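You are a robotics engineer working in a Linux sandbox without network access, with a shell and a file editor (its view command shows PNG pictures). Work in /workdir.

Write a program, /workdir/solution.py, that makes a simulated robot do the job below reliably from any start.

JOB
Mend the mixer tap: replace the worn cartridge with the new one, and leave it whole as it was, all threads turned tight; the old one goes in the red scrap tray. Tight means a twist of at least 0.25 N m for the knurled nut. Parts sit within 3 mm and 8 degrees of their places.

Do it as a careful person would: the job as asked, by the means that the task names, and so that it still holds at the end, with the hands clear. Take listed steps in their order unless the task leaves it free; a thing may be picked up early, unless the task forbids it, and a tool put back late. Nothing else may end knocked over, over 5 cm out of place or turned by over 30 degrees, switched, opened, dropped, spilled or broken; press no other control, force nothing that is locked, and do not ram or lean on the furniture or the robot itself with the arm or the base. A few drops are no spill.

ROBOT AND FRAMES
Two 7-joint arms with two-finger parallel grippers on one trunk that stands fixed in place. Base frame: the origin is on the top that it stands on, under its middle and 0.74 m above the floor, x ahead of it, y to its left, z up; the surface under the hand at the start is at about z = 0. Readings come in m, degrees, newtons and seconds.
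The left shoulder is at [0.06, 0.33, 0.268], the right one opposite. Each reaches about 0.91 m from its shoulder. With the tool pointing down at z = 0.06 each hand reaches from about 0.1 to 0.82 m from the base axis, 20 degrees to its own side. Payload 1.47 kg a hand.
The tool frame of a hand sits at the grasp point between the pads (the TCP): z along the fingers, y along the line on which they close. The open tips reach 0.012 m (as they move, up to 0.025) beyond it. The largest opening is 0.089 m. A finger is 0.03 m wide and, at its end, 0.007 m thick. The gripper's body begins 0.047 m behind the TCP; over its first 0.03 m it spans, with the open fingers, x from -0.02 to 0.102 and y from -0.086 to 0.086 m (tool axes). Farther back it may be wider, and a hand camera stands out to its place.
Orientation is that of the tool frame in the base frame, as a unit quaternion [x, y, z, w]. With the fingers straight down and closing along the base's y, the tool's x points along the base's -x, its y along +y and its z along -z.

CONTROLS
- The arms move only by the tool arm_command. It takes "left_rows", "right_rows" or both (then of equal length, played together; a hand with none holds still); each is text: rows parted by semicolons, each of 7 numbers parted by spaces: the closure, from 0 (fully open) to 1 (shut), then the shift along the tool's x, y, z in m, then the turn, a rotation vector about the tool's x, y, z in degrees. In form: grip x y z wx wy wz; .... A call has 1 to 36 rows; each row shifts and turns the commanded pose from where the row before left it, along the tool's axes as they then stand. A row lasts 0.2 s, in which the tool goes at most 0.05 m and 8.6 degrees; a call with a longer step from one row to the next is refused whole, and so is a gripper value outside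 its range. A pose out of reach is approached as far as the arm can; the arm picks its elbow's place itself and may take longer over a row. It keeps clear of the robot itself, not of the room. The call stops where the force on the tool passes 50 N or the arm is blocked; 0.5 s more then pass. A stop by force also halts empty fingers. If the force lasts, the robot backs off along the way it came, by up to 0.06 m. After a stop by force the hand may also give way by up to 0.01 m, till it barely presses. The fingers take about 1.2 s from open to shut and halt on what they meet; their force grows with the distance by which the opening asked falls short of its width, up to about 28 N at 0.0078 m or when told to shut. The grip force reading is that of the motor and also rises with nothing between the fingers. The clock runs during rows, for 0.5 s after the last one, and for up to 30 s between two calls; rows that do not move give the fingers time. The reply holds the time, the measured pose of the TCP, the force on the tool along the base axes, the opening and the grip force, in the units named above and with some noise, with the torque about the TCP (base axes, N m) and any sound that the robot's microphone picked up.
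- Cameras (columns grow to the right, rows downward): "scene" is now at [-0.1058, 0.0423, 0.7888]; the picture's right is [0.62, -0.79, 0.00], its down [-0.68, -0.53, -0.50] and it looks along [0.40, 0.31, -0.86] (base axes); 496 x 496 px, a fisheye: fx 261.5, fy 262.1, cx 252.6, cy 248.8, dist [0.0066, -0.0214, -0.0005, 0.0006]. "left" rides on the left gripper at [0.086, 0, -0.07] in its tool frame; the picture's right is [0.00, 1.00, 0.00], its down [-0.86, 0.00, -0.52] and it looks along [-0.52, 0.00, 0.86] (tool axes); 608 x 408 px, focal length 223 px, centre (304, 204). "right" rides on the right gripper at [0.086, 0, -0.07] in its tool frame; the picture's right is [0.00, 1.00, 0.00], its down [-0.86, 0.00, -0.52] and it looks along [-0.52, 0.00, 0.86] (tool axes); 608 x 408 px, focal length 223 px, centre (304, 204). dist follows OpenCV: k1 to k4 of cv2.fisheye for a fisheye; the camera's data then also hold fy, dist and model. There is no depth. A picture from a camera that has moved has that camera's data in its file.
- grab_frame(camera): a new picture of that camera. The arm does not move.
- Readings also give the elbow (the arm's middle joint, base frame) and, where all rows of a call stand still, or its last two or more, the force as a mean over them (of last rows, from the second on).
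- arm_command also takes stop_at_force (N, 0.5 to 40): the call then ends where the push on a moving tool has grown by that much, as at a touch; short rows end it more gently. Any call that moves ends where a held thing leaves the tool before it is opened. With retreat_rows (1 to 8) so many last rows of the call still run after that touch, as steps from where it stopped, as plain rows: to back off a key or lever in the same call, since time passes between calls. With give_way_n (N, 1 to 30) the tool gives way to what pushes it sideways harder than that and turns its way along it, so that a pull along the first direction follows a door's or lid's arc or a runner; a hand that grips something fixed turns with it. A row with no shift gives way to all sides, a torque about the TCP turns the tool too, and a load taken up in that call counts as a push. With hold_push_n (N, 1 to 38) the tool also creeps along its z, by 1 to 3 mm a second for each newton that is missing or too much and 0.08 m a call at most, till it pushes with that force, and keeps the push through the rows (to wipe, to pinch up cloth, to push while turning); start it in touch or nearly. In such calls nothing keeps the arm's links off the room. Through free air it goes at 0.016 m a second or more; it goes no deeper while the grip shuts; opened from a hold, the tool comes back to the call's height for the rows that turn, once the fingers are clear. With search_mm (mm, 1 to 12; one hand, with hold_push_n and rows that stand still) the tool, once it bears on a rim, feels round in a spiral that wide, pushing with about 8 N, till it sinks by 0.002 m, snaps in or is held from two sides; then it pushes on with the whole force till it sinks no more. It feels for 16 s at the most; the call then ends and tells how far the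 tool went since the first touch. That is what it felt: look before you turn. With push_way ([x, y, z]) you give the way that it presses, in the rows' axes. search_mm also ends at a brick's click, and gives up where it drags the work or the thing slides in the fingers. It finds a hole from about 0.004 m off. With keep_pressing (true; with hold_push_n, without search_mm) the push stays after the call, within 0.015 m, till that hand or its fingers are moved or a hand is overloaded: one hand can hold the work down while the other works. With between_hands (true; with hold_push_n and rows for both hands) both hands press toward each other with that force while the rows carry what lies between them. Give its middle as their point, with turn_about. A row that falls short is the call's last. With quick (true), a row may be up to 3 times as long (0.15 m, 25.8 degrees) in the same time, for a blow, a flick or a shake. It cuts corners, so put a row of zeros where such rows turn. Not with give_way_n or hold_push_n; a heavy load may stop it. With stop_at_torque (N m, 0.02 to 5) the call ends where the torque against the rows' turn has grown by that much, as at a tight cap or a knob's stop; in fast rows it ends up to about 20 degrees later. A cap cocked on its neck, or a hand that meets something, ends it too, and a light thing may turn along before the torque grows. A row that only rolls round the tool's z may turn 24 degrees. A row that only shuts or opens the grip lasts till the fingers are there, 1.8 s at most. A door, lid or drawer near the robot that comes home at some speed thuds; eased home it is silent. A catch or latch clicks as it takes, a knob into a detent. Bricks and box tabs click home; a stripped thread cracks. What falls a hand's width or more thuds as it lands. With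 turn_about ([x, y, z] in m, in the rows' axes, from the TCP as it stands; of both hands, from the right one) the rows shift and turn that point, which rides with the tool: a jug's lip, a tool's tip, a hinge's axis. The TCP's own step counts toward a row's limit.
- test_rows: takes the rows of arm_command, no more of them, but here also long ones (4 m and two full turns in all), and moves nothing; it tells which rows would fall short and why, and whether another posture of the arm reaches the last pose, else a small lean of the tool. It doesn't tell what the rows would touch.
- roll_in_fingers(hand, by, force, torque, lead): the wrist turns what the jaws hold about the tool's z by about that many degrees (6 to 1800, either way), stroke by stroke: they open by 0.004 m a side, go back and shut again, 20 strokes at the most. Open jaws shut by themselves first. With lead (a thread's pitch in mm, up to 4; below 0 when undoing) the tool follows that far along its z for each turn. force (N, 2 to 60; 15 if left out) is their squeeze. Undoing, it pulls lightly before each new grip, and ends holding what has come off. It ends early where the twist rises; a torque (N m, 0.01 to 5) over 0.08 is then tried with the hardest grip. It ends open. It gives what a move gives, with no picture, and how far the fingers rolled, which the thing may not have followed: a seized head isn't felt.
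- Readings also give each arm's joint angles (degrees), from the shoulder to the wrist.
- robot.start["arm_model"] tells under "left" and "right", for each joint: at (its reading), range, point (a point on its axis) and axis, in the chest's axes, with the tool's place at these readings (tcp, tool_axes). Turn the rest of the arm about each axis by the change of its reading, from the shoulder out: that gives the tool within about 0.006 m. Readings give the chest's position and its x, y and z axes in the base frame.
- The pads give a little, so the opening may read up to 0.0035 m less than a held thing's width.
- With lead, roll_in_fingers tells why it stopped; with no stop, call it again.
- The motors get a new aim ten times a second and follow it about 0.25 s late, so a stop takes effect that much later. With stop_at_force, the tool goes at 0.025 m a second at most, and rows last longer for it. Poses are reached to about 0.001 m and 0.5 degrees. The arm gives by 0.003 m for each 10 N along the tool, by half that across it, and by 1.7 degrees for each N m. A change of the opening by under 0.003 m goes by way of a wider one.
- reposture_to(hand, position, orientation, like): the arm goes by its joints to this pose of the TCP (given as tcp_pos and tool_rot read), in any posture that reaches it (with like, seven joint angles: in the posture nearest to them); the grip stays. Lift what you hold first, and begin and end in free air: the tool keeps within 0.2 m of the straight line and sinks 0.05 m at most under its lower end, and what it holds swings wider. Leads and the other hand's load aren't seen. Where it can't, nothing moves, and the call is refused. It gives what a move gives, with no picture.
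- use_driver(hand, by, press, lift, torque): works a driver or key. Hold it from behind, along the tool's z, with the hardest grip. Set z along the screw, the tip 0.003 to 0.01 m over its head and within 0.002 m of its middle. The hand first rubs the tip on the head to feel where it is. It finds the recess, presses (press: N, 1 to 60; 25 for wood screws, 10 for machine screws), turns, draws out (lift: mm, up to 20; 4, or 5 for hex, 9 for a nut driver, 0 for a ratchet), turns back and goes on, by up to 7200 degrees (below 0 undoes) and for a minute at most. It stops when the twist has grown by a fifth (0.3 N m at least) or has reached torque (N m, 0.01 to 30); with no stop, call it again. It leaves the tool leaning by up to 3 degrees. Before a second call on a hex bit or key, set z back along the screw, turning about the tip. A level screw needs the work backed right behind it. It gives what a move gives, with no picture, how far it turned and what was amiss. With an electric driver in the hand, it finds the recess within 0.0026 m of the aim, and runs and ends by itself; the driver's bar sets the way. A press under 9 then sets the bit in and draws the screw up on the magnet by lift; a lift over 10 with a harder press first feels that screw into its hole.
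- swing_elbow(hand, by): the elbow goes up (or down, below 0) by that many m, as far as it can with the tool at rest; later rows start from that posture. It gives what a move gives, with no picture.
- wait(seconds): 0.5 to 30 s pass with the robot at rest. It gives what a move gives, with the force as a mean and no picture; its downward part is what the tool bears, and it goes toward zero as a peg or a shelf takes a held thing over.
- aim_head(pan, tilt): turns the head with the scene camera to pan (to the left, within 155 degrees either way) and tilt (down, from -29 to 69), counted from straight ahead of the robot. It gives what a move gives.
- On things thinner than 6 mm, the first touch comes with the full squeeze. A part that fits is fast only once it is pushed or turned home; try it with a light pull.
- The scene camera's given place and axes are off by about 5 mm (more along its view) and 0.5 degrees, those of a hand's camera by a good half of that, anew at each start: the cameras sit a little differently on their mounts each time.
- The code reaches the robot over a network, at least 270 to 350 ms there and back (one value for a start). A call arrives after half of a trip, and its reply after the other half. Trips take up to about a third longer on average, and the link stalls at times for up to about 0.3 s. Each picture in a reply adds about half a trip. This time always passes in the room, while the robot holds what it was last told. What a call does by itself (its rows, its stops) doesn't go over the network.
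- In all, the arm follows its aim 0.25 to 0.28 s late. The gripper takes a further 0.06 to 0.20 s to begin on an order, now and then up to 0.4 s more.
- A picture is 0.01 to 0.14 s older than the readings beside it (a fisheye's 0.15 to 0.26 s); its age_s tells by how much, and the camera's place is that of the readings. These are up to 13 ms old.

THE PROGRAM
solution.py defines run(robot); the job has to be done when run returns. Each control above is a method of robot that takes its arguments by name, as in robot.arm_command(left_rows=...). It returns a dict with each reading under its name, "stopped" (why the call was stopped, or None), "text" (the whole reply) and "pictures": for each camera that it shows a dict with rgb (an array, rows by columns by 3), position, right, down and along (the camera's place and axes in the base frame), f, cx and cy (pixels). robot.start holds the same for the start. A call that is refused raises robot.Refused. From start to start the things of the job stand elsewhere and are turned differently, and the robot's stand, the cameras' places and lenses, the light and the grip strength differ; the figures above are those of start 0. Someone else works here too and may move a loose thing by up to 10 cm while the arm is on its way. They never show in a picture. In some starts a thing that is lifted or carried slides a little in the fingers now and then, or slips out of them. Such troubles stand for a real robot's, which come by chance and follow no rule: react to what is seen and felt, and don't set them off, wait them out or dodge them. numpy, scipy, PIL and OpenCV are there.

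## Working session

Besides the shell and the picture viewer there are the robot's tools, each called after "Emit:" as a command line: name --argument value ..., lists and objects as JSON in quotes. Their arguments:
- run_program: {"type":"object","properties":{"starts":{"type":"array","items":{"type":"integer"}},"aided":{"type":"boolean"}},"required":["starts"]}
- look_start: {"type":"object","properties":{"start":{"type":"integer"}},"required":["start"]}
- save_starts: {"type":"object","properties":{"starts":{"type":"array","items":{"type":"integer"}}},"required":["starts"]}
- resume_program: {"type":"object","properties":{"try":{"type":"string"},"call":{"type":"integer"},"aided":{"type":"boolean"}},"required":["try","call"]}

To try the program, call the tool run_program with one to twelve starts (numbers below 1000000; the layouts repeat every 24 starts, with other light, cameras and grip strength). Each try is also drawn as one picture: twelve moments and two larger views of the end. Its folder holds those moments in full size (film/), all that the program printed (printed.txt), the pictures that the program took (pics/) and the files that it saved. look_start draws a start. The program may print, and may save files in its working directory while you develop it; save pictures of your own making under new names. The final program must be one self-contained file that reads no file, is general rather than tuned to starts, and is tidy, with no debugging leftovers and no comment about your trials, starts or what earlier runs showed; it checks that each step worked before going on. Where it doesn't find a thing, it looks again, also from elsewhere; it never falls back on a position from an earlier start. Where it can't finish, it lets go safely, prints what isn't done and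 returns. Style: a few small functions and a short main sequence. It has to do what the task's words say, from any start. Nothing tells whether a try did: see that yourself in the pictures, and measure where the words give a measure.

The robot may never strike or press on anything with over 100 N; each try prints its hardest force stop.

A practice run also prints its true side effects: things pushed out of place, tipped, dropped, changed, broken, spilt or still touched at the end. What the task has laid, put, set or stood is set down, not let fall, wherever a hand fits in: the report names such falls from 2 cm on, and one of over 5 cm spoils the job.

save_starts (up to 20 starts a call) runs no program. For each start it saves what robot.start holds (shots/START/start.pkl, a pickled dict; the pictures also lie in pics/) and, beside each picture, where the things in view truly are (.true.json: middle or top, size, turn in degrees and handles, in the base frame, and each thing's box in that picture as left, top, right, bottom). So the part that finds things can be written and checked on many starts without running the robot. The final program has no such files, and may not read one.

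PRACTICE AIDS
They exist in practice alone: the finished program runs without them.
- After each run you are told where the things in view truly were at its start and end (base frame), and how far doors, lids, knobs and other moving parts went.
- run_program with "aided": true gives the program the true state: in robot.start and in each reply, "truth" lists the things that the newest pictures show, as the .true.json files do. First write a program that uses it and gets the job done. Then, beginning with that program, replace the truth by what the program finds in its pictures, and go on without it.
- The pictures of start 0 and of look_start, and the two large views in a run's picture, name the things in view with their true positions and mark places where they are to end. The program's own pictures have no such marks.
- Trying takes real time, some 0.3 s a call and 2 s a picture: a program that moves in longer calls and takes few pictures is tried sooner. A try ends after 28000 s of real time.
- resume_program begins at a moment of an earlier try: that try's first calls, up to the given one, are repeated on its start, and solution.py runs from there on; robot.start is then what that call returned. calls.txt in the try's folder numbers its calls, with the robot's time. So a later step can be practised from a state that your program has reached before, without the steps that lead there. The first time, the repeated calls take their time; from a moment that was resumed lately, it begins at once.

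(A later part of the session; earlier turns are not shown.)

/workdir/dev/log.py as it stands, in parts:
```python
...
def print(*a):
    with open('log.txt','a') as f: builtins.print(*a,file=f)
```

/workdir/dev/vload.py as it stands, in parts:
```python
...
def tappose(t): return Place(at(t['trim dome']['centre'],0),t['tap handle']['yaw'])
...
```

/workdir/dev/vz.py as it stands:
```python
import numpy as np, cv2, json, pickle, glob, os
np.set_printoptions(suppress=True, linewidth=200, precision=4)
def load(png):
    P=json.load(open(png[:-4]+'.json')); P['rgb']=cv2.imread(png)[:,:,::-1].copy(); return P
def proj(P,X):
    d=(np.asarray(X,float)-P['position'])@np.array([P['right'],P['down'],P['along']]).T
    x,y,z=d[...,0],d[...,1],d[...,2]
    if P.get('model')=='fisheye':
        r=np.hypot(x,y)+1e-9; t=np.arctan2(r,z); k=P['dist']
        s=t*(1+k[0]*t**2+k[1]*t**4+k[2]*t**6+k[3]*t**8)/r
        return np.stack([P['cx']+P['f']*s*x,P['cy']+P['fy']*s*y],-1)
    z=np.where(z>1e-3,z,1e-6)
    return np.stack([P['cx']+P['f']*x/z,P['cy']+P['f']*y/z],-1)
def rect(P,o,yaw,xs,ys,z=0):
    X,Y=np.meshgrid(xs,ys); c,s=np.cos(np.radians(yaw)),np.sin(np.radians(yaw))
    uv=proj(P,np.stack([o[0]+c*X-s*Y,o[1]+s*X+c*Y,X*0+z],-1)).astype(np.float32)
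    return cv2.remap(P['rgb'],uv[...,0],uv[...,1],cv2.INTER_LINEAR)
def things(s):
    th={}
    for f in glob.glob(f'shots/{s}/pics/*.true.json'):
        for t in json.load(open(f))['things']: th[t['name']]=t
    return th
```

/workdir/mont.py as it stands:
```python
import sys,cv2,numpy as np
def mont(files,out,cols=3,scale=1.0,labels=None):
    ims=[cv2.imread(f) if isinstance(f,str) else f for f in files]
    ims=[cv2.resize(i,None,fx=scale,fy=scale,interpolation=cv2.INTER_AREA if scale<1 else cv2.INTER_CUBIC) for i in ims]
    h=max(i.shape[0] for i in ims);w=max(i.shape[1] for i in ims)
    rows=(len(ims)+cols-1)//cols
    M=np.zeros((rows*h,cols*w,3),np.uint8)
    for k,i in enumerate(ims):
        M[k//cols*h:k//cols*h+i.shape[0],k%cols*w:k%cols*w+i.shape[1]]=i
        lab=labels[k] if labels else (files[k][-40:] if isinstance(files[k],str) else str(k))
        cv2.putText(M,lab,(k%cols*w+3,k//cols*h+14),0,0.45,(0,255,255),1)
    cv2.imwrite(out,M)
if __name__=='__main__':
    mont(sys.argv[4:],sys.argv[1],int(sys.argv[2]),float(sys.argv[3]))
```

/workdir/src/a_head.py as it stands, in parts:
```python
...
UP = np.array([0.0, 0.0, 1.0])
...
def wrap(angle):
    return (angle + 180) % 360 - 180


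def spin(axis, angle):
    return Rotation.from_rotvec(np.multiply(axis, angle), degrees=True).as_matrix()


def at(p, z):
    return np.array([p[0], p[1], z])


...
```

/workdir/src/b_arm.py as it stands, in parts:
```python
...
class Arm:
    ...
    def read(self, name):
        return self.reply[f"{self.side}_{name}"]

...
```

```bash
cd /workdir && cat src/c_see.py src/c_shapes.py dev/vload.py dev/t1.py dev/dv.py
```

```text
# ---------------------------------------------------------------- seeing

@dataclass
class Place:
    """Where a thing stands: the middle of its foot, its turn, and how well it matched a picture."""
    p: np.ndarray
    yaw: float
    score: float = 0.0


def circle(radius, z, centre=(0, 0), arc=(0, 360), n=24):
    return [at(centre, z) + radius * unit(a) for a in np.linspace(*arc, n + 1)]


def line(*corners, n=4):
    return [p for a, b in zip(corners, corners[1:]) for p in np.linspace(a, b, n, endpoint=False)] + [corners[-1]]


def box(x0, x1, y, z, n=4):
    return line((x0, -y, z), (x1, -y, z), (x1, y, z), (x0, y, z), (x0, -y, z), n=n)


class Shape:
    """What a thing looks like: curves along which it shows edges, and points of known colour."""

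    def __init__(self, edges, colours, turns=24):
        self.turns = turns
        self.starts = np.concatenate([curve[:-1] for curve in edges])
        self.ends = np.concatenate([curve[1:] for curve in edges])
        self.colours = [(name, np.array(points)) for name, points in colours]


def ramp(x, zero, one):
    return np.clip((x - zero) / (one - zero), 0, 1)


class View:
    """A picture with its camera, its edges, and its colours as told against the table's."""

    def __init__(self, picture, table, mount=np.zeros(6)):
        self.picture = picture
        self.remount(mount)
        rgb = cv2.GaussianBlur(picture["rgb"].astype(np.float32), (0, 0), 0.7)
        self.log = np.log(rgb + 5)
        shading = rgb / (cv2.GaussianBlur(rgb.mean(2), (0, 0), 8)[..., None] + 15)
        gy, gx = np.gradient(shading, axis=(0, 1))
        sharp = np.dstack([(gx * gx).sum(2), (gx * gy).sum(2), (gy * gy).sum(2)])
        self.edges = {False: sharp, True: cv2.GaussianBlur(sharp, (0, 0), 2)}
        samples = self.sample(self.log, table[None])[0]
        samples = samples[samples.min(1) > 3]
        samples = samples[np.argsort(samples[:, 0] - samples[:, 2])[:len(samples) // 2 + 1]]
        red, green, blue = np.moveaxis(self.log - np.median(samples, 0), 2, 0)
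        self.warm, self.tint, self.light = warm, tint, light = red - blue, green - (red + blue) / 2, (red + green + blue) / 3
        plain = ramp(abs(tint), 0.3, 0.15)
        grey = ramp(warm, 0.2, 0.4) * ramp(warm, 1.2, 0.9) * plain
        self.colours = {
            "table": ramp(warm, 0.45, 0.2) * ramp(warm, -0.5, -0.3) * plain,
            "grey": grey,
            "black": ramp(warm, 1.2, 0.9) * plain * ramp(light, -0.2, -0.6),
            "wood": ramp(warm, 0.7, 1.0) * ramp(warm, 2.2, 1.8) * ramp(tint, -0.15, -0.05),
            "brass": ramp(warm, 0.8, 1.3) * ramp(tint, 0.05, 0.2),
            "red": ramp(warm, 0.6, 1.0) * ramp(tint, -0.05, -0.2),
            "blue": ramp(warm, 0.1, -0.2) * ramp(tint, 0.0, -0.1),
        }

    def remount(self, mount):
        """Correct the camera's given pose by a shift and a turn in its own axes."""
        axes = np.column_stack([self.picture[k] for k in ("right", "down", "along")])
        self.eye = self.picture["position"] + axes @ mount[:3]
        self.axes = axes @ Rotation.from_rotvec(mount[3:]).as_matrix()

    def project(self, points):
        camera = self.picture
        d = (points - self.eye) @ self.axes
        if camera.get("model") == "fisheye":
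            r = np.hypot(d[..., :1], d[..., 1:2]) + 1e-9
            angle = np.arctan2(r, d[..., 2:])
            scale = angle * np.polyval([*camera["dist"][::-1], 1], np.minimum(angle, 1.2)**2) / r
        else:
            scale = 1 / np.maximum(d[..., 2:], 1e-4)
        return d[..., :2] * scale * [camera["f"], camera.get("fy", camera["f"])] + [camera["cx"], camera["cy"]]

    def sample(self, image, points):
        """The image's values at rows of points in space; zero outside the picture."""
        return cv2.remap(image, self.project(points).astype(np.float32), None, cv2.INTER_LINEAR)

    def score(self, shape, positions, yaw, coarse=False):
        """How well the shape, so turned, explains the picture at each position: 1 at best."""
        def placed(points):
            return positions[:, None] + points @ spin(UP, yaw).T

        middles = placed((shape.starts + shape.ends) / 2)
        tx, ty = np.moveaxis(self.project(placed(shape.ends)) - self.project(placed(shape.starts)), 2, 0)
        xx, xy, yy = np.moveaxis(self.sample(self.edges[coarse], middles), 2, 0)
        across = np.sqrt(np.abs(xx * ty * ty - 2 * xy * tx * ty + yy * tx * tx) / (tx * tx + ty * ty + 1e-9))
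        along = np.sqrt(np.abs(xx + yy - across**2))
        edge = ((across - along) / (across + along + 0.05)).mean(1)
        colour = np.mean([self.sample(self.colours[name], placed(points)).mean(1) for name, points in shape.colours], 0)
        return 0.6 * edge + 0.4 * colour

    def refine(self, shape, start, rise=0):
        """Climb to the best match near a place, in ever smaller steps."""
        best, steps = Place(start.p, start.yaw), np.arange(-2, 3)
        offsets = np.stack(np.meshgrid(steps, steps, steps if rise else [0]), -1).reshape(-1, 3) * [1, 1, rise]
        for step in 0.002 * 0.7**np.arange(10):
            positions = best.p + offsets * step
            for yaw in best.yaw + 2000 * step * (steps if shape.turns > 1 else np.zeros(1)):
                scores = self.score(shape, positions, yaw)
                if scores.max() > best.score:
                    best = Place(positions[scores.argmax()], yaw, scores.max())
        return best

    def search(self, shape, positions, keep=5):
        """The best distinct matches of the shape among the positions, the best first."""
        yaws = np.arange(shape.turns) * 360 / shape.turns
        scores = np.array([np.concatenate([self.score(shape, positions[k:k + 4000], yaw, True)
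                                           for k in range(0, len(positions), 4000)]) for yaw in yaws])
        found = []
        for _ in range(keep):
            turn, k = np.unravel_index(scores.argmax(), scores.shape)
            found.append(self.refine(shape, Place(positions[k], yaws[turn])))
            scores[:, np.linalg.norm(positions - positions[k], axis=1) < 0.012] = -1
        return sorted(found, key=lambda place: -place.score)


def dot(x, radius, n):
    return circle(radius, 0.02, (x, -0.0325), n=n)


BLOCK = Shape([box(-0.06, 0.06, 0.05, 0.02, 8), dot(-0.044, 0.008, 16), dot(0.044, 0.008, 16)],
              [("red", dot(-0.044, 0.003, 4)), ("blue", dot(0.044, 0.003, 4)), ("wood", box(-0.054, 0.054, 0.045, 0.02)),
               ("table", box(-0.09, 0.09, 0.075, 0))])
import sys,pickle,glob,os,json
sys.path.insert(0,'/workdir'); sys.path.insert(0,'/workdir/dev')
from mont import mont
for f in ('a_head','c_see')+(('c_shapes',) if os.path.exists('/workdir/src/c_shapes.py') else ()): exec(open('/workdir/src/%s.py'%f).read())
np.set_printoptions(suppress=True, linewidth=200, precision=4)
def recs(run): return [dict(pickle.load(open(f,'rb')),f=f) for f in sorted(glob.glob(run+'/data/*.pkl'))]
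def tappose(t): return Place(at(t['trim dome']['centre'],0),t['tap handle']['yaw'])
def tablepts(tap):
    g=np.stack(np.meshgrid(np.arange(-0.58,0.65,0.02),np.arange(-0.3,0.55,0.02),[0.]),-1).reshape(-1,3)
    return tap.p+g@spin(UP,tap.yaw).T
def foot(t):
    c=np.array(t['centre'])-(0.0315*unit(t['yaw']) if 'handle' in t['name'] else 0)
    return Place(at(c,t['foot_top_z'][0]),t['yaw'])
def overlay(v,shape,pl,size=0.05,out=300):
    u=v.project(pl.p+[0,0,0.02]); d=np.linalg.norm(pl.p-v.eye); w=size*v.picture['f']/d; s=out/(2*w)
    M=np.array([[s,0,out/2-s*u[0]],[0,s,out/2-s*u[1]]])
    im=cv2.warpAffine(v.picture['rgb'][:,:,::-1],M,(out,out),flags=cv2.INTER_CUBIC)
    im=np.clip(im*(min(3,220/(1+np.percentile(im,98)))),0,255).astype(np.uint8)
    T=lambda X:(v.project(pl.p+X@spin(UP,pl.yaw).T)*s+M[:,2])
    for q in T((shape.starts+shape.ends)/2): cv2.circle(im,(int(round(q[0])),int(round(q[1]))),1,(0,255,0),-1)
    for name,pts in shape.colours:
        for q in T(pts): cv2.circle(im,(int(round(q[0])),int(round(q[1]))),1,(255,0,255),-1)
    return im
from vload import *
import time
ims=[];lab=[]
for run in sorted(glob.glob('runs/019_*')):
    R=recs(run); tap=tappose(R[0]['seen']); tp=tablepts(tap)
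    for r in R[2:6]:
        v=View(r['P'],tp); t0=time.time()
        if r['tag']=='survey':
            g=tp[::1]; g=np.stack(np.meshgrid(np.arange(-0.1,0.8,0.008),np.arange(-0.6,0.6,0.008),[0.]),-1).reshape(-1,3)
            F=v.search(BLOCK,g); pl=F[0]; print([round(f.score,2) for f in F])
        else: pl=v.refine(BLOCK,tap,rise=2)
        print(run,r['tag'],np.round((pl.p-tap.p)*1e3,1),round(wrap(pl.yaw-tap.yaw),2),round(pl.score,2),'%.1fs'%(time.time()-t0))
        ims.append(overlay(v,BLOCK,pl,0.11,400)); lab.append(run[5:])
mont(ims,'v/m.png',4,1,lab)
import sys,pickle,glob,cv2,numpy as np
sys.path.insert(0,'/workdir')
from mont import mont
fs=sys.argv[3:]
mont([pickle.load(open(f,'rb'))['P']['rgb'][:,:,::-1].copy() for f in fs],'/workdir/v/m.png',int(sys.argv[1]),float(sys.argv[2]),[f[5:].replace('/data','')[:-4] for f in fs])
```

```bash
cd /workdir && ls runs/019_start5/data runs/019_start2/data runs/019_start14/data runs/019_start23/data && cat runs/019_start5/log.txt | head -150 | cut -c1-220
```

```text
runs/019_start14/data:
001_survey.pkl
002_survey.pkl
003_survey.pkl
004_calib.pkl
005_calib.pkl
006_calib.pkl
007_pregrasp.pkl
008_lifted.pkl
009_carried.pkl
010_put.pkl
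011_pregrasp.pkl
012_lifted.pkl
013_carried.pkl
014_put.pkl
015_pregrasp.pkl
016_lifted.pkl
017_carried.pkl
018_put.pkl
019_pregrasp.pkl
020_lifted.pkl
021_carried.pkl

runs/019_start2/data:
001_survey.pkl
002_survey.pkl
003_survey.pkl
004_calib.pkl
005_calib.pkl
006_calib.pkl
007_pregrasp.pkl
008_lifted.pkl
009_carried.pkl
010_put.pkl
011_pregrasp.pkl
012_lifted.pkl
013_carried.pkl
014_put.pkl
015_pregrasp.pkl
016_lifted.pkl
017_carried.pkl
018_put.pkl
019_pregrasp.pkl
020_lifted.pkl
021_carried.pkl
022_put.pkl
023_find.pkl
024_pregrasp.pkl

runs/019_start23/data:
001_survey.pkl
002_survey.pkl
003_survey.pkl
004_calib.pkl
005_calib.pkl
006_calib.pkl
007_pregrasp.pkl
008_lifted.pkl
009_carried.pkl
010_put.pkl
011_pregrasp.pkl
012_lifted.pkl
013_carried.pkl
014_put.pkl
015_pregrasp.pkl
016_lifted.pkl
017_carried.pkl
018_put.pkl
019_pregrasp.pkl
020_lifted.pkl
021_carried.pkl
022_put.pkl
023_find.pkl
024_pregrasp.pkl

runs/019_start5/data:
001_survey.pkl
002_survey.pkl
003_survey.pkl
004_calib.pkl
005_calib.pkl
006_calib.pkl
007_pregrasp.pkl
008_lifted.pkl
009_carried.pkl
010_put.pkl
011_pregrasp.pkl
012_lifted.pkl
013_carried.pkl
014_put.pkl
015_pregrasp.pkl
016_slipped.pkl
017_pregrasp.pkl
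018_lifted.pkl
019_slipped.pkl
020_pregrasp.pkl
021_lifted.pkl
022_carried.pkl
023_put.pkl
024_find.pkl
025_pregrasp.pkl
026_lifted.pkl
027_overtap.pkl
028_fitted.pkl
029_find.pkl
030_pregrasp.pkl
031_lifted.pkl
032_overtap.pkl
033_fitted.pkl
034_find.pkl
035_pregrasp.pkl
036_lifted.pkl
037_overtap.pkl
038_fitted.pkl
039_find.pkl
040_pregrasp.pkl
041_lifted.pkl
042_overtap.pkl
LOOK 1 survey None unseen
LOOK 2 survey None unseen
LOOK 3 survey None unseen
arm right
LOOK 4 calib handle t 22.6 [0.274, -0.224, 0.15] -45.0 3 [0.13, 0.17] in tool [-0.4  0.4 90.3] ryaw -79 w 0.0888 J [33.5, -51.3, 0.2, 154.9, 0.3, 76.4, -0.1]
LOOK 5 calib handle t 27.8 [0.274, -0.224, 0.15] -45.0 3 [0.13, 0.17] in tool [-0.1  1.9 88.7] ryaw -169 w 0.0888 J [58.3, -54.7, -18.2, 154.7, -15.2, 79.1, -73.7]
LOOK 6 calib handle t 35.2 [0.274, -0.224, 0.15] -45.0 3 [0.13, 0.17] in tool [-0.3 -2.4 92.8] ryaw 11 w 0.0888 J [7.8, -55.3, 19.0, 154.1, 15.8, 80.1, 72.5]
LOOK 7 pregrasp handle t 47.4 [0.274, -0.224, 0.15] -45.0 3 [0.13, 0.17] in tool [ 0.1 -0.4 51.9] ryaw -0 w 0.0658 J [12.6, -53.7, 18.3, 160.6, 15.3, 72.1, 63.8]
LOOK 8 lifted handle t 63.0 [0.273, -0.224, 0.211] -45.0 3 [0.192, 0.231] in tool [-0.3 -0.7  8.7] ryaw 0 w 0.036 J [11.9, -53.9, 17.6, 157.7, 14.6, 75.5, 64.1]
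spot [0.27 0.1  0.  ] 0.11999999731779099
LOOK 9 carried handle t 70.2 [0.284, 0.128, 0.212] 64.0 3 [0.192, 0.232] in tool [-0.  -0.1  8. ] ryaw -0 w 0.036 J [35.0, 2.4, 29.5, 115.9, -1.8, 61.9, 1.3]
touch handle [0.2694 0.0994 0.0246] [0.27   0.1    0.0265]
LOOK 10 put handle t 81.5 [0.283, 0.127, 0.017] 64.0 0 [0.0, 0.034] in tool [ -1.3  -1.5 203.2] ryaw 0 w 0.0558 J [34.1, 2.1, 30.1, 116.2, -1.2, 61.8, 0.9]
LOOK 11 pregrasp dome t 96.6 [0.251, -0.202, 0.117] -45.0 0 [0.103, 0.131] in tool [-0.1  0.  48.4] ryaw -79 w 0.084 J [23.8, -49.8, 10.0, 166.2, 8.5, 63.1, -7.4]
LOOK 12 lifted dome t 112.9 [0.25, -0.202, 0.209] -45.0 1 [0.195, 0.223] in tool [ 0.2  0.1 11.2] ryaw -79 w 0.0529 J [23.3, -52.5, 9.0, 158.3, 7.0, 73.9, -6.9]
spot [ 0.46 -0.49  0.  ] 0.11999999731779099
LOOK 13 carried dome t 119.0 [0.46, -0.49, 0.206] -101.0 0 [0.192, 0.221] in tool [ 0.9 -0.6 11.3] ryaw -79 w 0.0529 J [-3.7, -7.0, -17.5, 126.1, -2.4, 60.8, 2.0]
touch dome [ 0.4611 -0.4915  0.0254] [ 0.46   -0.49    0.0255]
LOOK 14 put dome t 130.2 [0.462, -0.492, 0.014] -101.0 0 [0.0, 0.028] in tool [  0.9   1.3 206.2] ryaw -79 w 0.0733 J [-4.1, -7.0, -17.1, 125.7, -2.4, 60.9, 2.0]
LOOK 15 pregrasp nut t 145.7 [0.251, -0.202, 0.113] -45.0 0 [0.105, 0.121] in tool [-0.2 -0.3 42.5] ryaw 21 w 0.0782 J [4.7, -54.2, 29.3, 166.6, 25.8, 65.8, 78.1]
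undo 0 [ 0.0006 -0.0007  0.001 ] [4.8, -1.6, -0.9] [-0.16, 0.08, -0.06] [45.3, -45.7, -12.9, 169.9, -11.2, 55.7, -91.5]
undo 1 [ 0.0005 -0.0007  0.0025] [7.8, -1.0, 0.7] [-0.22, 0.16, -0.05] [45.5, -46.2, -13.2, 169.9, -11.4, 56.0, -91.1]
undo 2 [ 0.0005 -0.001   0.0022] [2.9, -1.0, 0.4] [0.07, -0.16, -0.04] [45.8, -46.1, -13.7, 169.8, -11.7, 56.1, -91.3]
undo 3 [ 0.0005 -0.001   0.0031] [3.9, -0.2, -1.6] [-0.02, -0.25, -0.05] [45.8, -46.2, -13.5, 169.7, -11.7, 56.3, -90.5]
  pull [-0.0001  0.      0.    ] [7.57, 1.58, -8.99]
undo 4 [ 0.0007 -0.0008  0.005 ] [3.4, -0.3, -0.6] [0.0, -0.18, -0.02] [46.1, -46.6, -13.7, 169.6, -12.0, 56.7, -90.9]
  pull [0. 0. 0.] [5.54, 0.57, -5.77]
undo 5 [ 0.     -0.0006  0.006 ] [3.9, -0.5, -0.2] [0.01, -0.1, -0.01] [46.4, -46.6, -13.9, 169.4, -11.9, 57.1, -90.8]
  pull [ 0.0003 -0.0002  0.0018] [4.43, -0.14, -2.63]
undo 6 [-0.0001 -0.0003  0.0058] [0.9, -0.1, -0.6] [0.01, -0.02, -0.03] [46.4, -46.9, -14.1, 169.6, -11.9, 57.0, -90.7]
  pull [-0.0003 -0.0001  0.0028] [2.49, 0.72, -0.75]
SLIP the nut slipped from the fingers [(array([ 0.2505, -0.202 ,  0.1951]), 228.7)]
LOOK 16 slipped nut t 232.5 [0.251, -0.202, 0.118] -84.0 0 [0.11, 0.126] in tool [ -0.9   0.2 101.7] ryaw 142 w 0.0888 J [47.5, -52.3, -11.1, 158.1, -8.9, 74.0, -90.6]
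LOOK 17 pregrasp nut t 249.5 [0.251, -0.202, 0.118] -84.0 0 [0.11, 0.126] in tool [-0.5 -0.1 37.8] ryaw -18 w 0.0778 J [-3.6, -57.7, 36.5, 165.5, 32.5, 69.6, 71.6]
undo 0 [ 0.0001  0.0006 -0.0004] [2.9, 2.6, 0.0] [-0.01, 0.06, -0.55] [37.7, -45.5, -4.7, 170.7, -4.0, 54.4, -96.6]
undo 1 [ 0.      0.0006 -0.0004] [2.6, 1.2, 0.2] [0.14, -0.06, -0.62] [38.0, -45.5, -4.8, 170.7, -4.3, 54.5, -96.0]
undo 2 [-0.0002  0.0008  0.003 ] [1.7, 5.1, 1.1] [0.09, -0.07, -0.47] [38.3, -45.9, -5.1, 170.3, -4.3, 55.3, -96.0]
undo 3 [0.0001 0.0001 0.003 ] [3.8, -1.3, 0.0] [-0.03, 0.08, -0.39] [39.0, -46.3, -6.1, 170.5, -5.4, 55.2, -95.3]
  pull [-0.0007 -0.0001  0.0025] [3.49, 0.02, -1.82]
LOOK 18 lifted nut t 297.9 [0.251, -0.201, 0.204] -83.0 1 [0.195, 0.212] in tool [ 0.8  0.2 15.9] ryaw 143 w 0.0472 J [39.0, -51.3, -4.1, 158.1, -3.4, 73.2, -96.3]
spot [ 0.13 -0.06  0.  ] 0.09209777413162504
SLIP the nut slipped from the fingers [(array([ 0.1296, -0.0604,  0.2198]), 304.2)]
LOOK 19 slipped nut t 306.5 [0.137, -0.073, 0.008] 155.0 0 [0.0, 0.016] in tool [  5.1  13.9 211.7] ryaw 139 w 0.089 J [21.0, -55.0, 42.8, 149.2, 34.6, 79.8, 26.2]
LOOK 20 pregrasp worn cartridge t 319.4 [0.251, -0.202, 0.115] -45.0 0 [0.08, 0.149] in tool [-0.8 -0.1 69.3] ryaw -79 w 0.0538 J [14.9, -51.5, 16.9, 162.8, 14.6, 68.4, -13.6]
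LOOK 21 lifted worn cartridge t 334.3 [0.251, -0.202, 0.194] -46.0 0 [0.16, 0.229] in tool [-0.2  0.3 29.6] ryaw -80 w 0.0233 J [14.9, -53.5, 15.1, 157.4, 12.6, 75.4, -12.9]
LOOK 22 carried worn cartridge t 341.6 [0.554, -0.69, 0.191] -116.0 0 [0.156, 0.226] in tool [-0.5  0.1 29.4] ryaw -80 w 0.0233 J [-24.4, 29.4, -15.6, 79.4, 7.7, 72.3, -4.6]
touch worn cartridge [ 0.5553 -0.6906  0.0677] [ 0.5551 -0.6899  0.067 ]
LOOK 23 put worn cartridge t 352.3 [0.555, -0.69, 0.039] -116.0 0 [0.004, 0.073] in tool [ -1.4   0.5 180.5] ryaw -80 w 0.0435 J [-24.7, 29.7, -15.3, 79.1, 7.9, 72.2, -4.1]
LOOK 24 find new cartridge t 360.4 [0.199, 0.001, 0.035] -94.0 0 [0.0, 0.069] in tool [  2.3   0.3 184.8] ryaw -161 w 0.0435 J [28.2, -26.3, 35.4, 138.9, 16.3, 64.1, -14.0]
LOOK 25 pregrasp new cartridge t 372.9 [0.199, 0.001, 0.035] -94.0 0 [0.0, 0.069] in tool [-0.   0.9 68.8] ryaw -146 w 0.0535 J [20.6, -13.1, 47.5, 149.2, 15.3, 40.8, 3.5]
LOOK 26 lifted new cartridge t 388.9 [0.2, 0.003, 0.193] -94.0 0 [0.158, 0.227] in tool [ 1.1  0.2 27.6] ryaw -146 w 0.024 J [23.0, -27.4, 39.7, 138.2, 18.8, 64.8, -0.9]
LOOK 27 overtap new cartridge t 394.3 [0.25, -0.203, 0.191] -45.0 0 [0.157, 0.226] in tool [ 0.1 -0.2 28.5] ryaw -146 w 0.024 J [32.9, -51.8, 0.6, 158.5, 0.6, 73.2, -68.0]
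insert new cartridge 0 [-0.1  0.1 31.8] [0.3, 0.0, -0.1] ["stopped in row 3 (right hand): the force on the tool changed by as much as was asked; the commanded pose now lies on the row's line, as far along as the tool go"
  search [ 0.5 -0.6 -0.4] [-1.0, -0.1, 1.1] ['the right tool went since the first touch: [0.0001, -0.0011, 0.0001]', 'stopped in row 3 (right hand): it sank and bears again, or is held from two sides; the commanded pose 
LOOK 28 fitted new cartridge t 416.0 [0.251, -0.202, 0.115] -45.0 0 [0.08, 0.149] in tool [  1.3  -1.  103.7] ryaw -146 w 0.0433 J [33.1, -51.2, 0.4, 158.4, 0.2, 72.9, -67.8]
LOOK 29 find nut t 419.9 [0.137, -0.073, 0.008] 155.0 0 [0.0, 0.016] in tool [ -0.3   1.4 212.2] ryaw 82 w 0.0433 J [38.4, -47.6, 28.7, 152.2, 22.1, 72.9, -21.6]
LOOK 30 pregrasp nut t 433.0 [0.137, -0.073, 0.008] 155.0 0 [0.0, 0.016] in tool [-1.   0.1 43.6] ryaw 97 w 0.0776 J [32.0, -24.0, 49.8, 167.6, 34.9, 33.2, -9.2]
LOOK 31 lifted nut t 444.4 [0.136, -0.073, 0.202] 155.0 0 [0.194, 0.21] in tool [-1.1 -0.1 16.9] ryaw 97 w 0.0472 J [34.4, -49.2, 32.3, 152.1, 24.8, 73.9, -8.7]
LOOK 32 overtap nut t 448.2 [0.25, -0.203, 0.203] 135.0 0 [0.195, 0.211] in tool [-1.  -0.2 17. ] ryaw 101 w 0.0467 J [15.9, -53.1, 14.5, 157.9, 11.8, 74.7, -12.4]
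insert nut 0 [0.5 0.5 0.2] [-0.3, 0.3, 0.2] ["stopped in row 13 (right hand): the force on the tool changed by as much as was asked; the commanded pose now lies on the row's line, as far along as the tool g"]
screw 0 198 [ 0.0002 -0.0003  0.1302] [-0.8, -4.1, 4.4] [0.01, 0.06, 0.06] []
screw 1 398 [ 0.0002 -0.0005  0.1278] [3.3, -5.1, 1.0] [-0.03, 0.02, 0.06] []
screw 2 597 [ 0.0002 -0.0003  0.1265] [3.7, -7.8, 2.6] [-0.17, -0.09, 0.02] []
screw 3 796 [ 0.0006 -0.0005  0.1265] [4.1, 3.2, 0.6] [0.1, 0.26, -0.06] ['stopped in row 17 (right hand): the torque grew by the amount asked; the commanded pose is now the measured one']
   step 796.9 [-0.15, 0.79, -0.12] [0.7, -0.06, 2.48] []
   step 798.6 [0.25, -0.93, 0.02] [0.26, 0.06, 0.52] []
   step 799.8 [0.32, -0.7, -0.04] [-0.05, -0.87, 0.87] []
   step 801.4 [0.22, -0.75, 0.01] [3.64, -1.12, 0.36] []
screw 4 804 [ 0.0006 -0.0004  0.1262] [3.7, 1.2, 1.1] [-0.75, 0.97, -0.05] ['stopped in row 2 (right hand): the torque grew by the amount asked; the commanded pose is now the measured one']
   step 805.9 [0.81, -0.88, -0.06] [0.27, -0.6, 2.46] []
   step 807.4 [0.71, -0.61, -0.02] [-0.21, -0.45, 2.6] []
   step 808.5 [-0.01, -0.34, 0.09] [-0.58, -0.18, 2.64] []
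   step 810.1 [-0.09, -0.12, 0.04] [-0.17, 0.39, 2.26] []
screw 4 812 [ 0.0006 -0.0007  0.1263] [-3.6, -1.5, 1.9] [0.22, -0.34, 0.05] ['stopped in row 2 (right hand): the torque grew by the amount asked; the commanded pose is now the measured one']
   step 813.6 [0.33, -0.61, 0.06] [-0.04, -0.18, 1.99] []
   step 815.2 [-0.49, 0.73, -0.05] [-0.25, -0.81, 2.63] []
   step 816.6 [0.25, -0.18, 0.02] [-0.13, -0.35, 2.41] []
   step 818.3 [0.73, -0.78, -0.08] [-0.84, 0.25, 2.57] []
   step 819.8 [-0.86, 1.86, -0.07] [0.63, 0.88, 1.05] []
   step 821.0 [-0.5, 0.76, -0.09] [0.92, 0.9, -0.92] []
   step 822.5 [0.58, -1.23, 0.14] [1.3, 0.23, -3.04] []
   step 824.2 [-0.46, 1.46, -0.06] [1.25, -3.91, -1.51] []
   step 825.7 [-0.43, 1.33, -0.1] [0.62, 0.2, -2.52] []
   step 827.2 [0.38, -0.67, 0.08] [0.28, 0.42, -2.97] []
   step 828.8 [0.25, -0.51, 0.03] [0.6, 0.65, -3.32] []
screw 4 1001 [0.0001 0.0008 0.1263] [-18.3, -8.1, 15.9] [0.47, -1.45, 0.24] []
screw 5 1098 [-0.0005  0.0001  0.1264] [0.5, -2.3, 2.3] [0.13, 0.08, 0.15] ['stopped in row 10 (right hand): the torque grew by the amount asked; the commanded pose is now the measured one']
   step 1099.0 [0.01, 0.01, 0.33] [0.42, -0.4, 0.32] []
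   step 1100.3 [0.08, 0.04, 0.56] [0.86, -0.36, 0.04] []
LOOK 33 fitted nut t 563.9 [0.251, -0.202, 0.113] 114.0 0 [0.105, 0.121] in tool [ -1.2  -0.3 106.6] ryaw 80 w 0.0669 J [22.5, -52.0, 9.1, 158.2, 7.6, 73.5, -8.0]
LOOK 34 find dome t 569.8 [0.462, -0.492, 0.014] -101.0 0 [0.0, 0.028] in tool [  3.6  -0.5 207. ] ryaw -79 w 0.0669 J [-4.3, -7.3, -17.0, 125.8, -2.5, 61.1, 1.8]
LOOK 35 pregrasp dome t 582.2 [0.462, -0.492, 0.014] -101.0 0 [0.0, 0.028] in tool [-0.2 -0.4 49.7] ryaw -79 w 0.084 J [-5.1, 9.7, -16.6, 136.2, 4.6, 34.4, -3.3]
LOOK 36 lifted dome t 598.9 [0.463, -0.493, 0.209] -101.0 0 [0.195, 0.223] in tool [ 0.1  0.4 11.9] ryaw -79 w 0.0527 J [-4.7, -6.2, -16.8, 124.8, -1.9, 61.4, 1.5]
LOOK 37 overtap dome t 604.9 [0.25, -0.202, 0.206] -45.0 0 [0.192, 0.22] in tool [-0.1  0.4 12. ] ryaw -79 w 0.0527 J [22.5, -52.2, 9.6, 158.5, 7.8, 73.5, -7.9]
insert dome 0 [0.  0.5 0.6] [2.1, -0.5, -0.2] ['heard: snap', "stopped in row 15 (right hand): the force on the tool changed by as much as was asked; the commanded pose now lies on the row's line, as far along as the too
LOOK 38 fitted dome t 621.5 [0.251, -0.202, 0.117] -45.0 0 [0.103, 0.131] in tool [  1.   -0.1 102.4] ryaw -79 w 0.0727 J [22.5, -51.9, 9.4, 158.0, 7.5, 73.9, -7.8]
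LOOK 39 find handle t 626.9 [0.283, 0.127, 0.017] 64.0 0 [0.0, 0.034] in tool [ -2.8   0.7 204.1] ryaw 0 w 0.0727 J [32.4, 3.1, 32.3, 115.0, -1.9, 62.6, 1.5]
LOOK 40 pregrasp handle t 639.3 [0.283, 0.127, 0.017] 64.0 0 [0.0, 0.034] in tool [-0.7  1.  52.9] ryaw 0 w 0.0664 J [35.0, 17.7, 29.4, 125.7, -12.9, 39.6, 9.3]
LOOK 41 lifted handle t 655.4 [0.284, 0.126, 0.21] 65.0 1 [0.193, 0.228] in tool [ 0.1  0.1 10.5] ryaw 1 w 0.0359 J [31.5, 2.2, 32.7, 116.1, -1.3, 62.2, 0.9]
LOOK 42 overtap handle t 662.4 [0.274, -0.221, 0.21] -44.0 1 [0.193, 0.228] in tool [-0.5 -0.4  9.6] ryaw 1 w 0.0359 J [8.6, -54.4, 20.8, 157.3, 17.0, 76.0, 61.6]
insert handle 0 [0.  0.3 2. ] [0.3, -1.0, 0.0] ["stopped in row 7 (right hand): the force on the tool changed by as much as was asked; the commanded pose now lies on the row's line, as far along as the tool go"]
  search [ 0.3 -0.1  1.9] [-0.9, 0.9, 0.6] ['the right tool went since the first touch: [0.0002, -0.0005, 0.0]', 'stopped in row 3 (right hand): it sank and bears again, or is held from two sides; the commanded pose is n
insert handle 1 [ 0.3 -0.1  1.9] [-0.4, -0.2, 0.2] ["stopped in row 3 (right hand): the force on the tool changed by as much as was asked; the commanded pose now lies on the row's line, as far along as the tool go"]
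  search [ 0.1 -0.7  1.9] [0.1, 0.7, -0.3] ['the right tool went since the first touch: [-0.0005, -0.0006, 0.0001]', 'stopped in row 3 (right hand): it sank and bears again, or is held from two sides; the commanded pose 
  wiggle [ 0.1 -0.4  1.9] ['stopped in row 4 (right hand): the torque grew by the amount asked; the commanded pose is now the measured one']
  wiggle [ 0.2 -0.3  1.9] ['stopped in row 7 (right hand): the torque grew by the amount asked; the commanded pose is now the measured one']
  wiggle [ 0.3 -0.3  1.9] []
insert handle 2 [ 0.2 -0.3  1.9] [-0.1, 0.2, 0.8] ["stopped in row 3 (right hand): the force on the tool changed by as much as was asked; the commanded pose now lies on the row's line, as far along as the tool go"]
  search [ 0.1 -0.6  1.9] [-0.4, 1.4, 0.9] ['the right tool went since the first touch: [-0.0001, -0.0005, 0.0001]', 'stopped in row 3 (right hand): it sank and bears again, or is held from two sides; the commanded pose 
  wiggle [ 0.  -0.5  1.9] ['stopped in row 4 (right hand): the torque grew by the amount asked; the commanded pose is now the measured one']
  wiggle [ 0.2 -0.3  1.9] ['stopped in row 7 (right hand): the torque grew by the amount asked; the commanded pose is now the measured one']
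  wiggle [ 0.3 -0.3  1.9] []
insert handle 3 [ 0.2 -0.3  1.9] [-0.8, 0.0, 2.0] ["stopped in row 3 (right hand): the force on the tool changed by as much as was asked; the commanded pose now lies on the row's line, as far along as the tool go"]
  search [ 0.1 -0.8  1.9] [0.1, 0.8, 0.2] ['the right tool went since the first touch: [-0.0001, -0.0004, 0.0001]', 'stopped in row 3 (right hand): it sank and bears again, or is held from two sides; the commanded pose i
  wiggle [ 0.1 -0.6  1.9] ['stopped in row 4 (right hand): the torque grew by the amount asked; the commanded pose is now the measured one']
  wiggle [ 0.1 -0.4  1.9] ['stopped in row 7 (right hand): the torque grew by the amount asked; the commanded pose is now the measured one']
  wiggle [ 0.2 -0.4  1.8] []
insert handle 4 [ 0.1 -0.5  1.9] [-0.3, -0.1, 1.2] ["stopped in row 2 (right hand): the force on the tool changed by as much as was asked; the commanded pose now lies on the row's line, as far along as the tool go"]
  search [ 0.  -0.8  1.9] [0.2, 1.2, 0.3] ['the right tool went since the first touch: [-0.0001, -0.0004, 0.0001]', 'stopped in row 3 (right hand): it sank and bears again, or is held from two sides; the commanded pose i
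  wiggle [-0.1 -0.6  1.9] ['stopped in row 4 (right hand): the torque grew by the amount asked; the commanded pose is now the measured one']
  wiggle [ 0.  -0.5  1.8] ['stopped in row 7 (right hand): the torque grew by the amount asked; the commanded pose is now the measured one']
  wiggle [ 0.1 -0.6  1.8] []
FAILED the handle does not go on
```

View /workdir/start0/pics/000_scene.png

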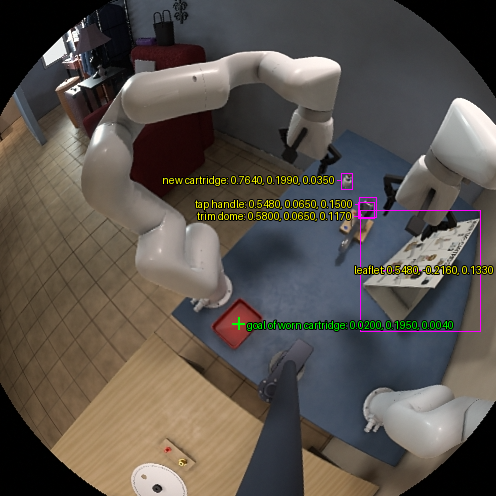

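```bash
cd /workdir && cat dev/geo.py | head -40; ls shots/3 shots/3/pics; python3 - <<'E'
import json,glob
print(open(glob.glob('shots/3/pics/*scene*.true.json')[0]).read()[:1500])
E
```

```text
import sys; sys.path.insert(0,'/workdir/dev'); sys.path.insert(0,'/workdir')
from vz import *; from mont import mont
from scipy.spatial.transform import Rotation as Rot
from scipy.optimize import least_squares
def rz(d): return Rot.from_euler('z',d,degrees=True).as_matrix()
def recs(run): return [dict(pickle.load(open(f,'rb')),f=f) for f in sorted(glob.glob(run+'/data/*.pkl'))]
def fixcam(P,e):
    A=np.array([P['right'],P['down'],P['along']]).T
    B=A@Rot.from_rotvec(e[3:]).as_matrix()
    return dict(P,position=np.array(P['position'])+A@e[:3],right=B[:,0],down=B[:,1],along=B[:,2])
def dot(P,X,sign):
    u=proj(P,X); rad=0.008*P['f']/np.dot(X-P['position'],P['along'])
    x0,y0=int(u[0]),int(u[1]); w=int(rad*2+8)
    if not(w<x0<608-w and w<y0<340): return
    im=np.log(P['rgb'][y0-w:y0+w+1,x0-w:x0+w+1].astype(float)+5)
    m=(im[...,0]-im[...,1]>0.33) if sign<0 else (im[...,2]-im[...,1]>0.3)&(im[...,2]-im[...,0]>0.4)
    n,lab,st,c=cv2.connectedComponentsWithStats(m.astype(np.uint8))
    cs=proj(P,X+0.008*np.array([[np.cos(a),np.sin(a),0] for a in np.linspace(0,6.28,30)])); area=cv2.contourArea(cs.astype(np.float32))
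    for i in range(1,n):
        if 0.85<st[i,4]/area<1.15: return c[i]+[x0-w,y0-w],st[i,4]/area
def calib(run,D=None):
    R=[r for r in recs(run) if r['tag']!='survey']; t=R[0]['seen']
    tp=np.array([*t['trim dome']['centre'][:2],0]); ty=t['tap handle']['yaw']
    obs=[]
    for r in R:
        if r['side']!=R[0]['side']: continue
        for k,s in enumerate((-1,1)):
            d=dot(r['P'],tp+rz(ty)@[0.044*s,-0.033,0.02],s)
            if d: obs.append((r['P'],k,d[0],d[1]))
    def res(x):
        DD=x[6:].reshape(2,3) if D is None else D
        return np.concatenate([proj(fixcam(P,x[:6]),tp+rz(ty)@DD[k])-u for P,k,u,_ in obs])
    s=least_squares(res,np.r_[np.zeros(6),-0.044,-0.033,0.02,0.044,-0.033,0.02],loss='soft_l1',f_scale=0.4,x_scale=1e-3)
    return s,obs,tp,ty
if __name__=='__main__':
    for run in sorted(glob.glob('runs/019_*')):
        s,obs,tp,ty=calib(run)
        print(run,len(obs),np.round(s.x[:3]*1e3,1),np.round(np.degrees(s.x[3:6]),2),np.round(s.x[6:]*1e3,1),'med res',np.median(np.abs(s.fun)).round(2),np.median([o[3] for o in obs]))
shots/3:
pics
start.pkl

shots/3/pics:
000_left.json
000_left.png
000_left.true.json
000_right.json
000_right.png
000_right.true.json
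000_scene.json
000_scene.png
000_scene.true.json
{"time_s": 0.0, "things": [{"name": "new cartridge", "centre": [0.615, 0.196, 0.035], "size": [0.035, 0.035, 0.069], "yaw": 40.0, "tilt": 0, "foot_top_z": [0.0, 0.069], "box": [237, 160, 246, 176]}, {"name": "tap handle", "centre": [0.548, 0.065, 0.15], "size": [0.099, 0.036, 0.034], "yaw": 180.0, "tilt": 3, "foot_top_z": [0.13, 0.17], "box": [270, 152, 282, 173]}, {"name": "trim dome", "centre": [0.58, 0.065, 0.117], "size": [0.054, 0.054, 0.028], "yaw": 180.0, "tilt": 0, "foot_top_z": [0.103, 0.131], "box": [268, 159, 283, 173]}, {"name": "scrap", "top": [0.02, 0.195, 0.004], "size": [0.124, 0.094], "yaw": 176.0}, {"name": "leaflet", "centre": [0.693, -0.179, 0.133], "size": [0.42, 0.193, 0.265], "yaw": -162.0, "tilt": 0, "foot_top_z": [0.0, 0.265], "box": [300, 114, 393, 222]}]}
```

```bash
cd /workdir && cat > dev/lay.py <<'E'
from vload import *
for s in list(range(28))+[48,49,100,101]:
    T={}
    for f in glob.glob(f'shots/{s}/pics/*.true.json'):
        for t in json.load(open(f))['things']: T[t['name']]=t
    if 'trim dome' not in T or 'tap handle' not in T: print(s,'no tap',list(T)); continue
    tap=tappose(T); Rz=spin(UP,tap.yaw)
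    loc=lambda p:np.round((np.array(p)-tap.p)@Rz,3)[:2]
    o=f'{s:3d} tap {tap.p[:2]} {tap.yaw:5.0f}'
    c=T.get('new cartridge'); L=T.get('leaflet'); S=T.get('scrap')
    if c: o+=f" cart {loc(c['centre'])}"
    if L:
        RL=spin(UP,L['yaw'])
        def d(p,z):
            q=np.abs((at(p,0)-at(L['centre'],0))@RL)[:2]-[0.21,0.0965*(1-z/0.265)]
            return np.linalg.norm(np.maximum(q,0))
        o+=f" leaf {loc(L['centre'])} yaw {wrap(L['yaw']-tap.yaw):5.0f} d(tap,.175)={d(tap.p,.175):.2f}"
        if c: o+=f" d(cart,.11)={d(c['centre'],.11):.2f}"
        if S: o+=f" d(tray,.11)={d(S['top'],.11):.2f}"
    if S: o+=f" tray {loc(S['top'])} {wrap(S['yaw']-tap.yaw):.0f}"
    print(o)
E
python3 dev/lay.py
```

```text
  0 tap [0.58  0.065]   180 cart [-0.184 -0.134] leaf [0.032 0.281] yaw   -18 d(tap,.175)=0.24 d(cart,.11)=0.40 d(tray,.11)=0.45 tray [ 0.56 -0.13] -4
  1 tap [0.58  0.065]  -180 cart [-0.074 -0.144] leaf [-0.026  0.205] yaw    20 d(tap,.175)=0.17 d(cart,.11)=0.26 d(tray,.11)=0.51 tray [ 0.56 -0.13] -4
  2 tap [0.58  0.065]   180 cart [ 0.046 -0.099] leaf [-0.001  0.247] yaw   -18 d(tap,.175)=0.20 d(cart,.11)=0.26 d(tray,.11)=0.46 tray [ 0.56 -0.13] -4
  3 tap [0.58  0.065]   180 cart [-0.035 -0.131] leaf [-0.113  0.244] yaw    18 d(tap,.175)=0.23 d(cart,.11)=0.32 d(tray,.11)=0.60 tray [ 0.56 -0.13] -4
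  4 tap [ 0.165 -0.18 ]    90 cart [-0.06  -0.142] tray [ 0.56 -0.13] -4
  5 tap [ 0.251 -0.202]   -45 cart [-0.18   0.107] leaf [0.125 0.238] yaw    -2 d(tap,.175)=0.21 d(cart,.11)=0.12 d(tray,.11)=0.38 tray [ 0.56 -0.13] -4
  6 tap [ 0.165 -0.18 ]    90 cart [-0.025 -0.17 ] tray [ 0.56 -0.13] -4
  7 tap [0.58  0.065]   180 cart [-0.123  0.042] leaf [0.016 0.242] yaw   -17 d(tap,.175)=0.20 d(cart,.11)=0.18 d(tray,.11)=0.44 tray [ 0.56 -0.13] -4
  8 tap [ 0.251 -0.202]   -45 cart [-0.204  0.09 ] leaf [-0.036  0.282] yaw     5 d(tap,.175)=0.25 d(cart,.11)=0.12 d(tray,.11)=0.53 tray [ 0.56 -0.13] -4
  9 tap [0.58  0.065]   180 cart [ 0.035 -0.151] tray [ 0.56 -0.13] -4
 10 tap [0.115 0.07 ]    90 cart [-0.152 -0.003]
 11 tap [ 0.235 -0.12 ]   -90 cart [-0.186 -0.109] leaf [0.125 0.3  ] yaw    12 d(tap,.175)=0.23 d(cart,.11)=0.33 d(tray,.11)=0.47 tray [ 0.56 -0.13] -4
 12 tap [ 0.235 -0.12 ]   -90 cart [-0.03  -0.163] leaf [0.061 0.309] yaw    20 d(tap,.175)=0.24 d(cart,.11)=0.36
 13 tap [0.58  0.065]   180 cart [-0.123 -0.031] leaf [0.029 0.275] yaw    19 d(tap,.175)=0.22 d(cart,.11)=0.19 d(tray,.11)=0.52 tray [ 0.56 -0.13] -4
 14 tap [ 0.115 -0.13 ]    90 cart [-0.183 -0.069]
 15 tap [0.58  0.065]   180 cart [0.015 0.143] leaf [0.011 0.384] yaw     5 d(tap,.175)=0.35 d(cart,.11)=0.18 d(tray,.11)=0.58 tray [ 0.56 -0.13] -4
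 16 tap [ 0.165 -0.18 ]    90 cart [-0.145 -0.09 ] tray [ 0.56 -0.13] -4
 17 tap [0.165 0.12 ]    90 cart [ 0.012 -0.152] tray [ 0.56 -0.13] -4
 18 tap [0.58  0.065]   180 cart [-0.182  0.026] leaf [-0.02   0.302] yaw   -15 d(tap,.175)=0.25 d(cart,.11)=0.25 d(tray,.11)=0.51 tray [ 0.56 -0.13] -4
 19 tap [0.58  0.065]   180 cart [-0.042 -0.118] leaf [-0.117  0.207] yaw     3 d(tap,.175)=0.18 d(cart,.11)=0.27 d(tray,.11)=0.55 tray [ 0.56 -0.13] -4
 20 tap [0.185 0.03 ]   -90 cart [-0.189  0.126] leaf [-0.013  0.348] yaw   -19 d(tap,.175)=0.29 d(cart,.11)=0.21
 21 tap [ 0.235 -0.12 ]   -90 cart [-0.09  -0.081] leaf [0.115 0.354] yaw   -16 d(tap,.175)=0.34 d(cart,.11)=0.42
 22 tap [0.58  0.065]   180 cart [-0.007 -0.17 ] leaf [-0.085  0.243] yaw    18 d(tap,.175)=0.22 d(cart,.11)=0.36 d(tray,.11)=0.58 tray [ 0.56 -0.13] -4
 23 tap [ 0.235 -0.12 ]   -90 cart [ 0.107 -0.087] leaf [0.059 0.335] yaw    10 d(tap,.175)=0.29 d(cart,.11)=0.37 d(tray,.11)=0.53 tray [ 0.56 -0.13] -4
 24 tap [0.58  0.065]   180 cart [-0.184 -0.134] leaf [0.032 0.281] yaw   -18 d(tap,.175)=0.24 d(cart,.11)=0.40 d(tray,.11)=0.45 tray [ 0.56 -0.13] -4
 25 tap [0.58  0.065]   180 cart [-0.074 -0.144] leaf [-0.026  0.205] yaw    20 d(tap,.175)=0.17 d(cart,.11)=0.26 d(tray,.11)=0.51 tray [ 0.56 -0.13] -4
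 26 tap [0.58  0.065]   180 cart [ 0.046 -0.099] leaf [-0.001  0.247] yaw   -18 d(tap,.175)=0.20 d(cart,.11)=0.26 d(tray,.11)=0.46 tray [ 0.56 -0.13] -4
 27 tap [0.58  0.065]   180 cart [-0.035 -0.131] leaf [-0.113  0.244] yaw    18 d(tap,.175)=0.23 d(cart,.11)=0.32 d(tray,.11)=0.60 tray [ 0.56 -0.13] -4
 48 tap [0.58  0.065]   180 cart [-0.184 -0.134] leaf [0.032 0.281] yaw   -18 d(tap,.175)=0.24 d(cart,.11)=0.40 d(tray,.11)=0.45 tray [ 0.56 -0.13] -4
 49 tap [0.58  0.065]   180 cart [-0.074 -0.144] leaf [-0.026  0.205] yaw    20 d(tap,.175)=0.17 d(cart,.11)=0.26 d(tray,.11)=0.51 tray [ 0.56 -0.13] -4
100 tap [ 0.165 -0.18 ]    90 cart [-0.059 -0.142] tray [ 0.56 -0.13] -4
101 tap [ 0.251 -0.202]   -45 cart [-0.18   0.107] leaf [0.125 0.238] yaw    -2 d(tap,.175)=0.21 d(cart,.11)=0.12 d(tray,.11)=0.38 tray [ 0.56 -0.13] -4
```

```bash
cd /workdir && cat mont.py && python3 dev/dv.py 3 1 runs/019_start5/data/{024,025,026,029,030,031,034,035,036,039,040,041}_*.pkl
```

```text
import sys,cv2,numpy as np
def mont(files,out,cols=3,scale=1.0,labels=None):
    ims=[cv2.imread(f) if isinstance(f,str) else f for f in files]
    ims=[cv2.resize(i,None,fx=scale,fy=scale,interpolation=cv2.INTER_AREA if scale<1 else cv2.INTER_CUBIC) for i in ims]
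    h=max(i.shape[0] for i in ims);w=max(i.shape[1] for i in ims)
    rows=(len(ims)+cols-1)//cols
    M=np.zeros((rows*h,cols*w,3),np.uint8)
    for k,i in enumerate(ims):
        M[k//cols*h:k//cols*h+i.shape[0],k%cols*w:k%cols*w+i.shape[1]]=i
        lab=labels[k] if labels else (files[k][-40:] if isinstance(files[k],str) else str(k))
        cv2.putText(M,lab,(k%cols*w+3,k//cols*h+14),0,0.45,(0,255,255),1)
    cv2.imwrite(out,M)
if __name__=='__main__':
    mont(sys.argv[4:],sys.argv[1],int(sys.argv[2]),float(sys.argv[3]))
```

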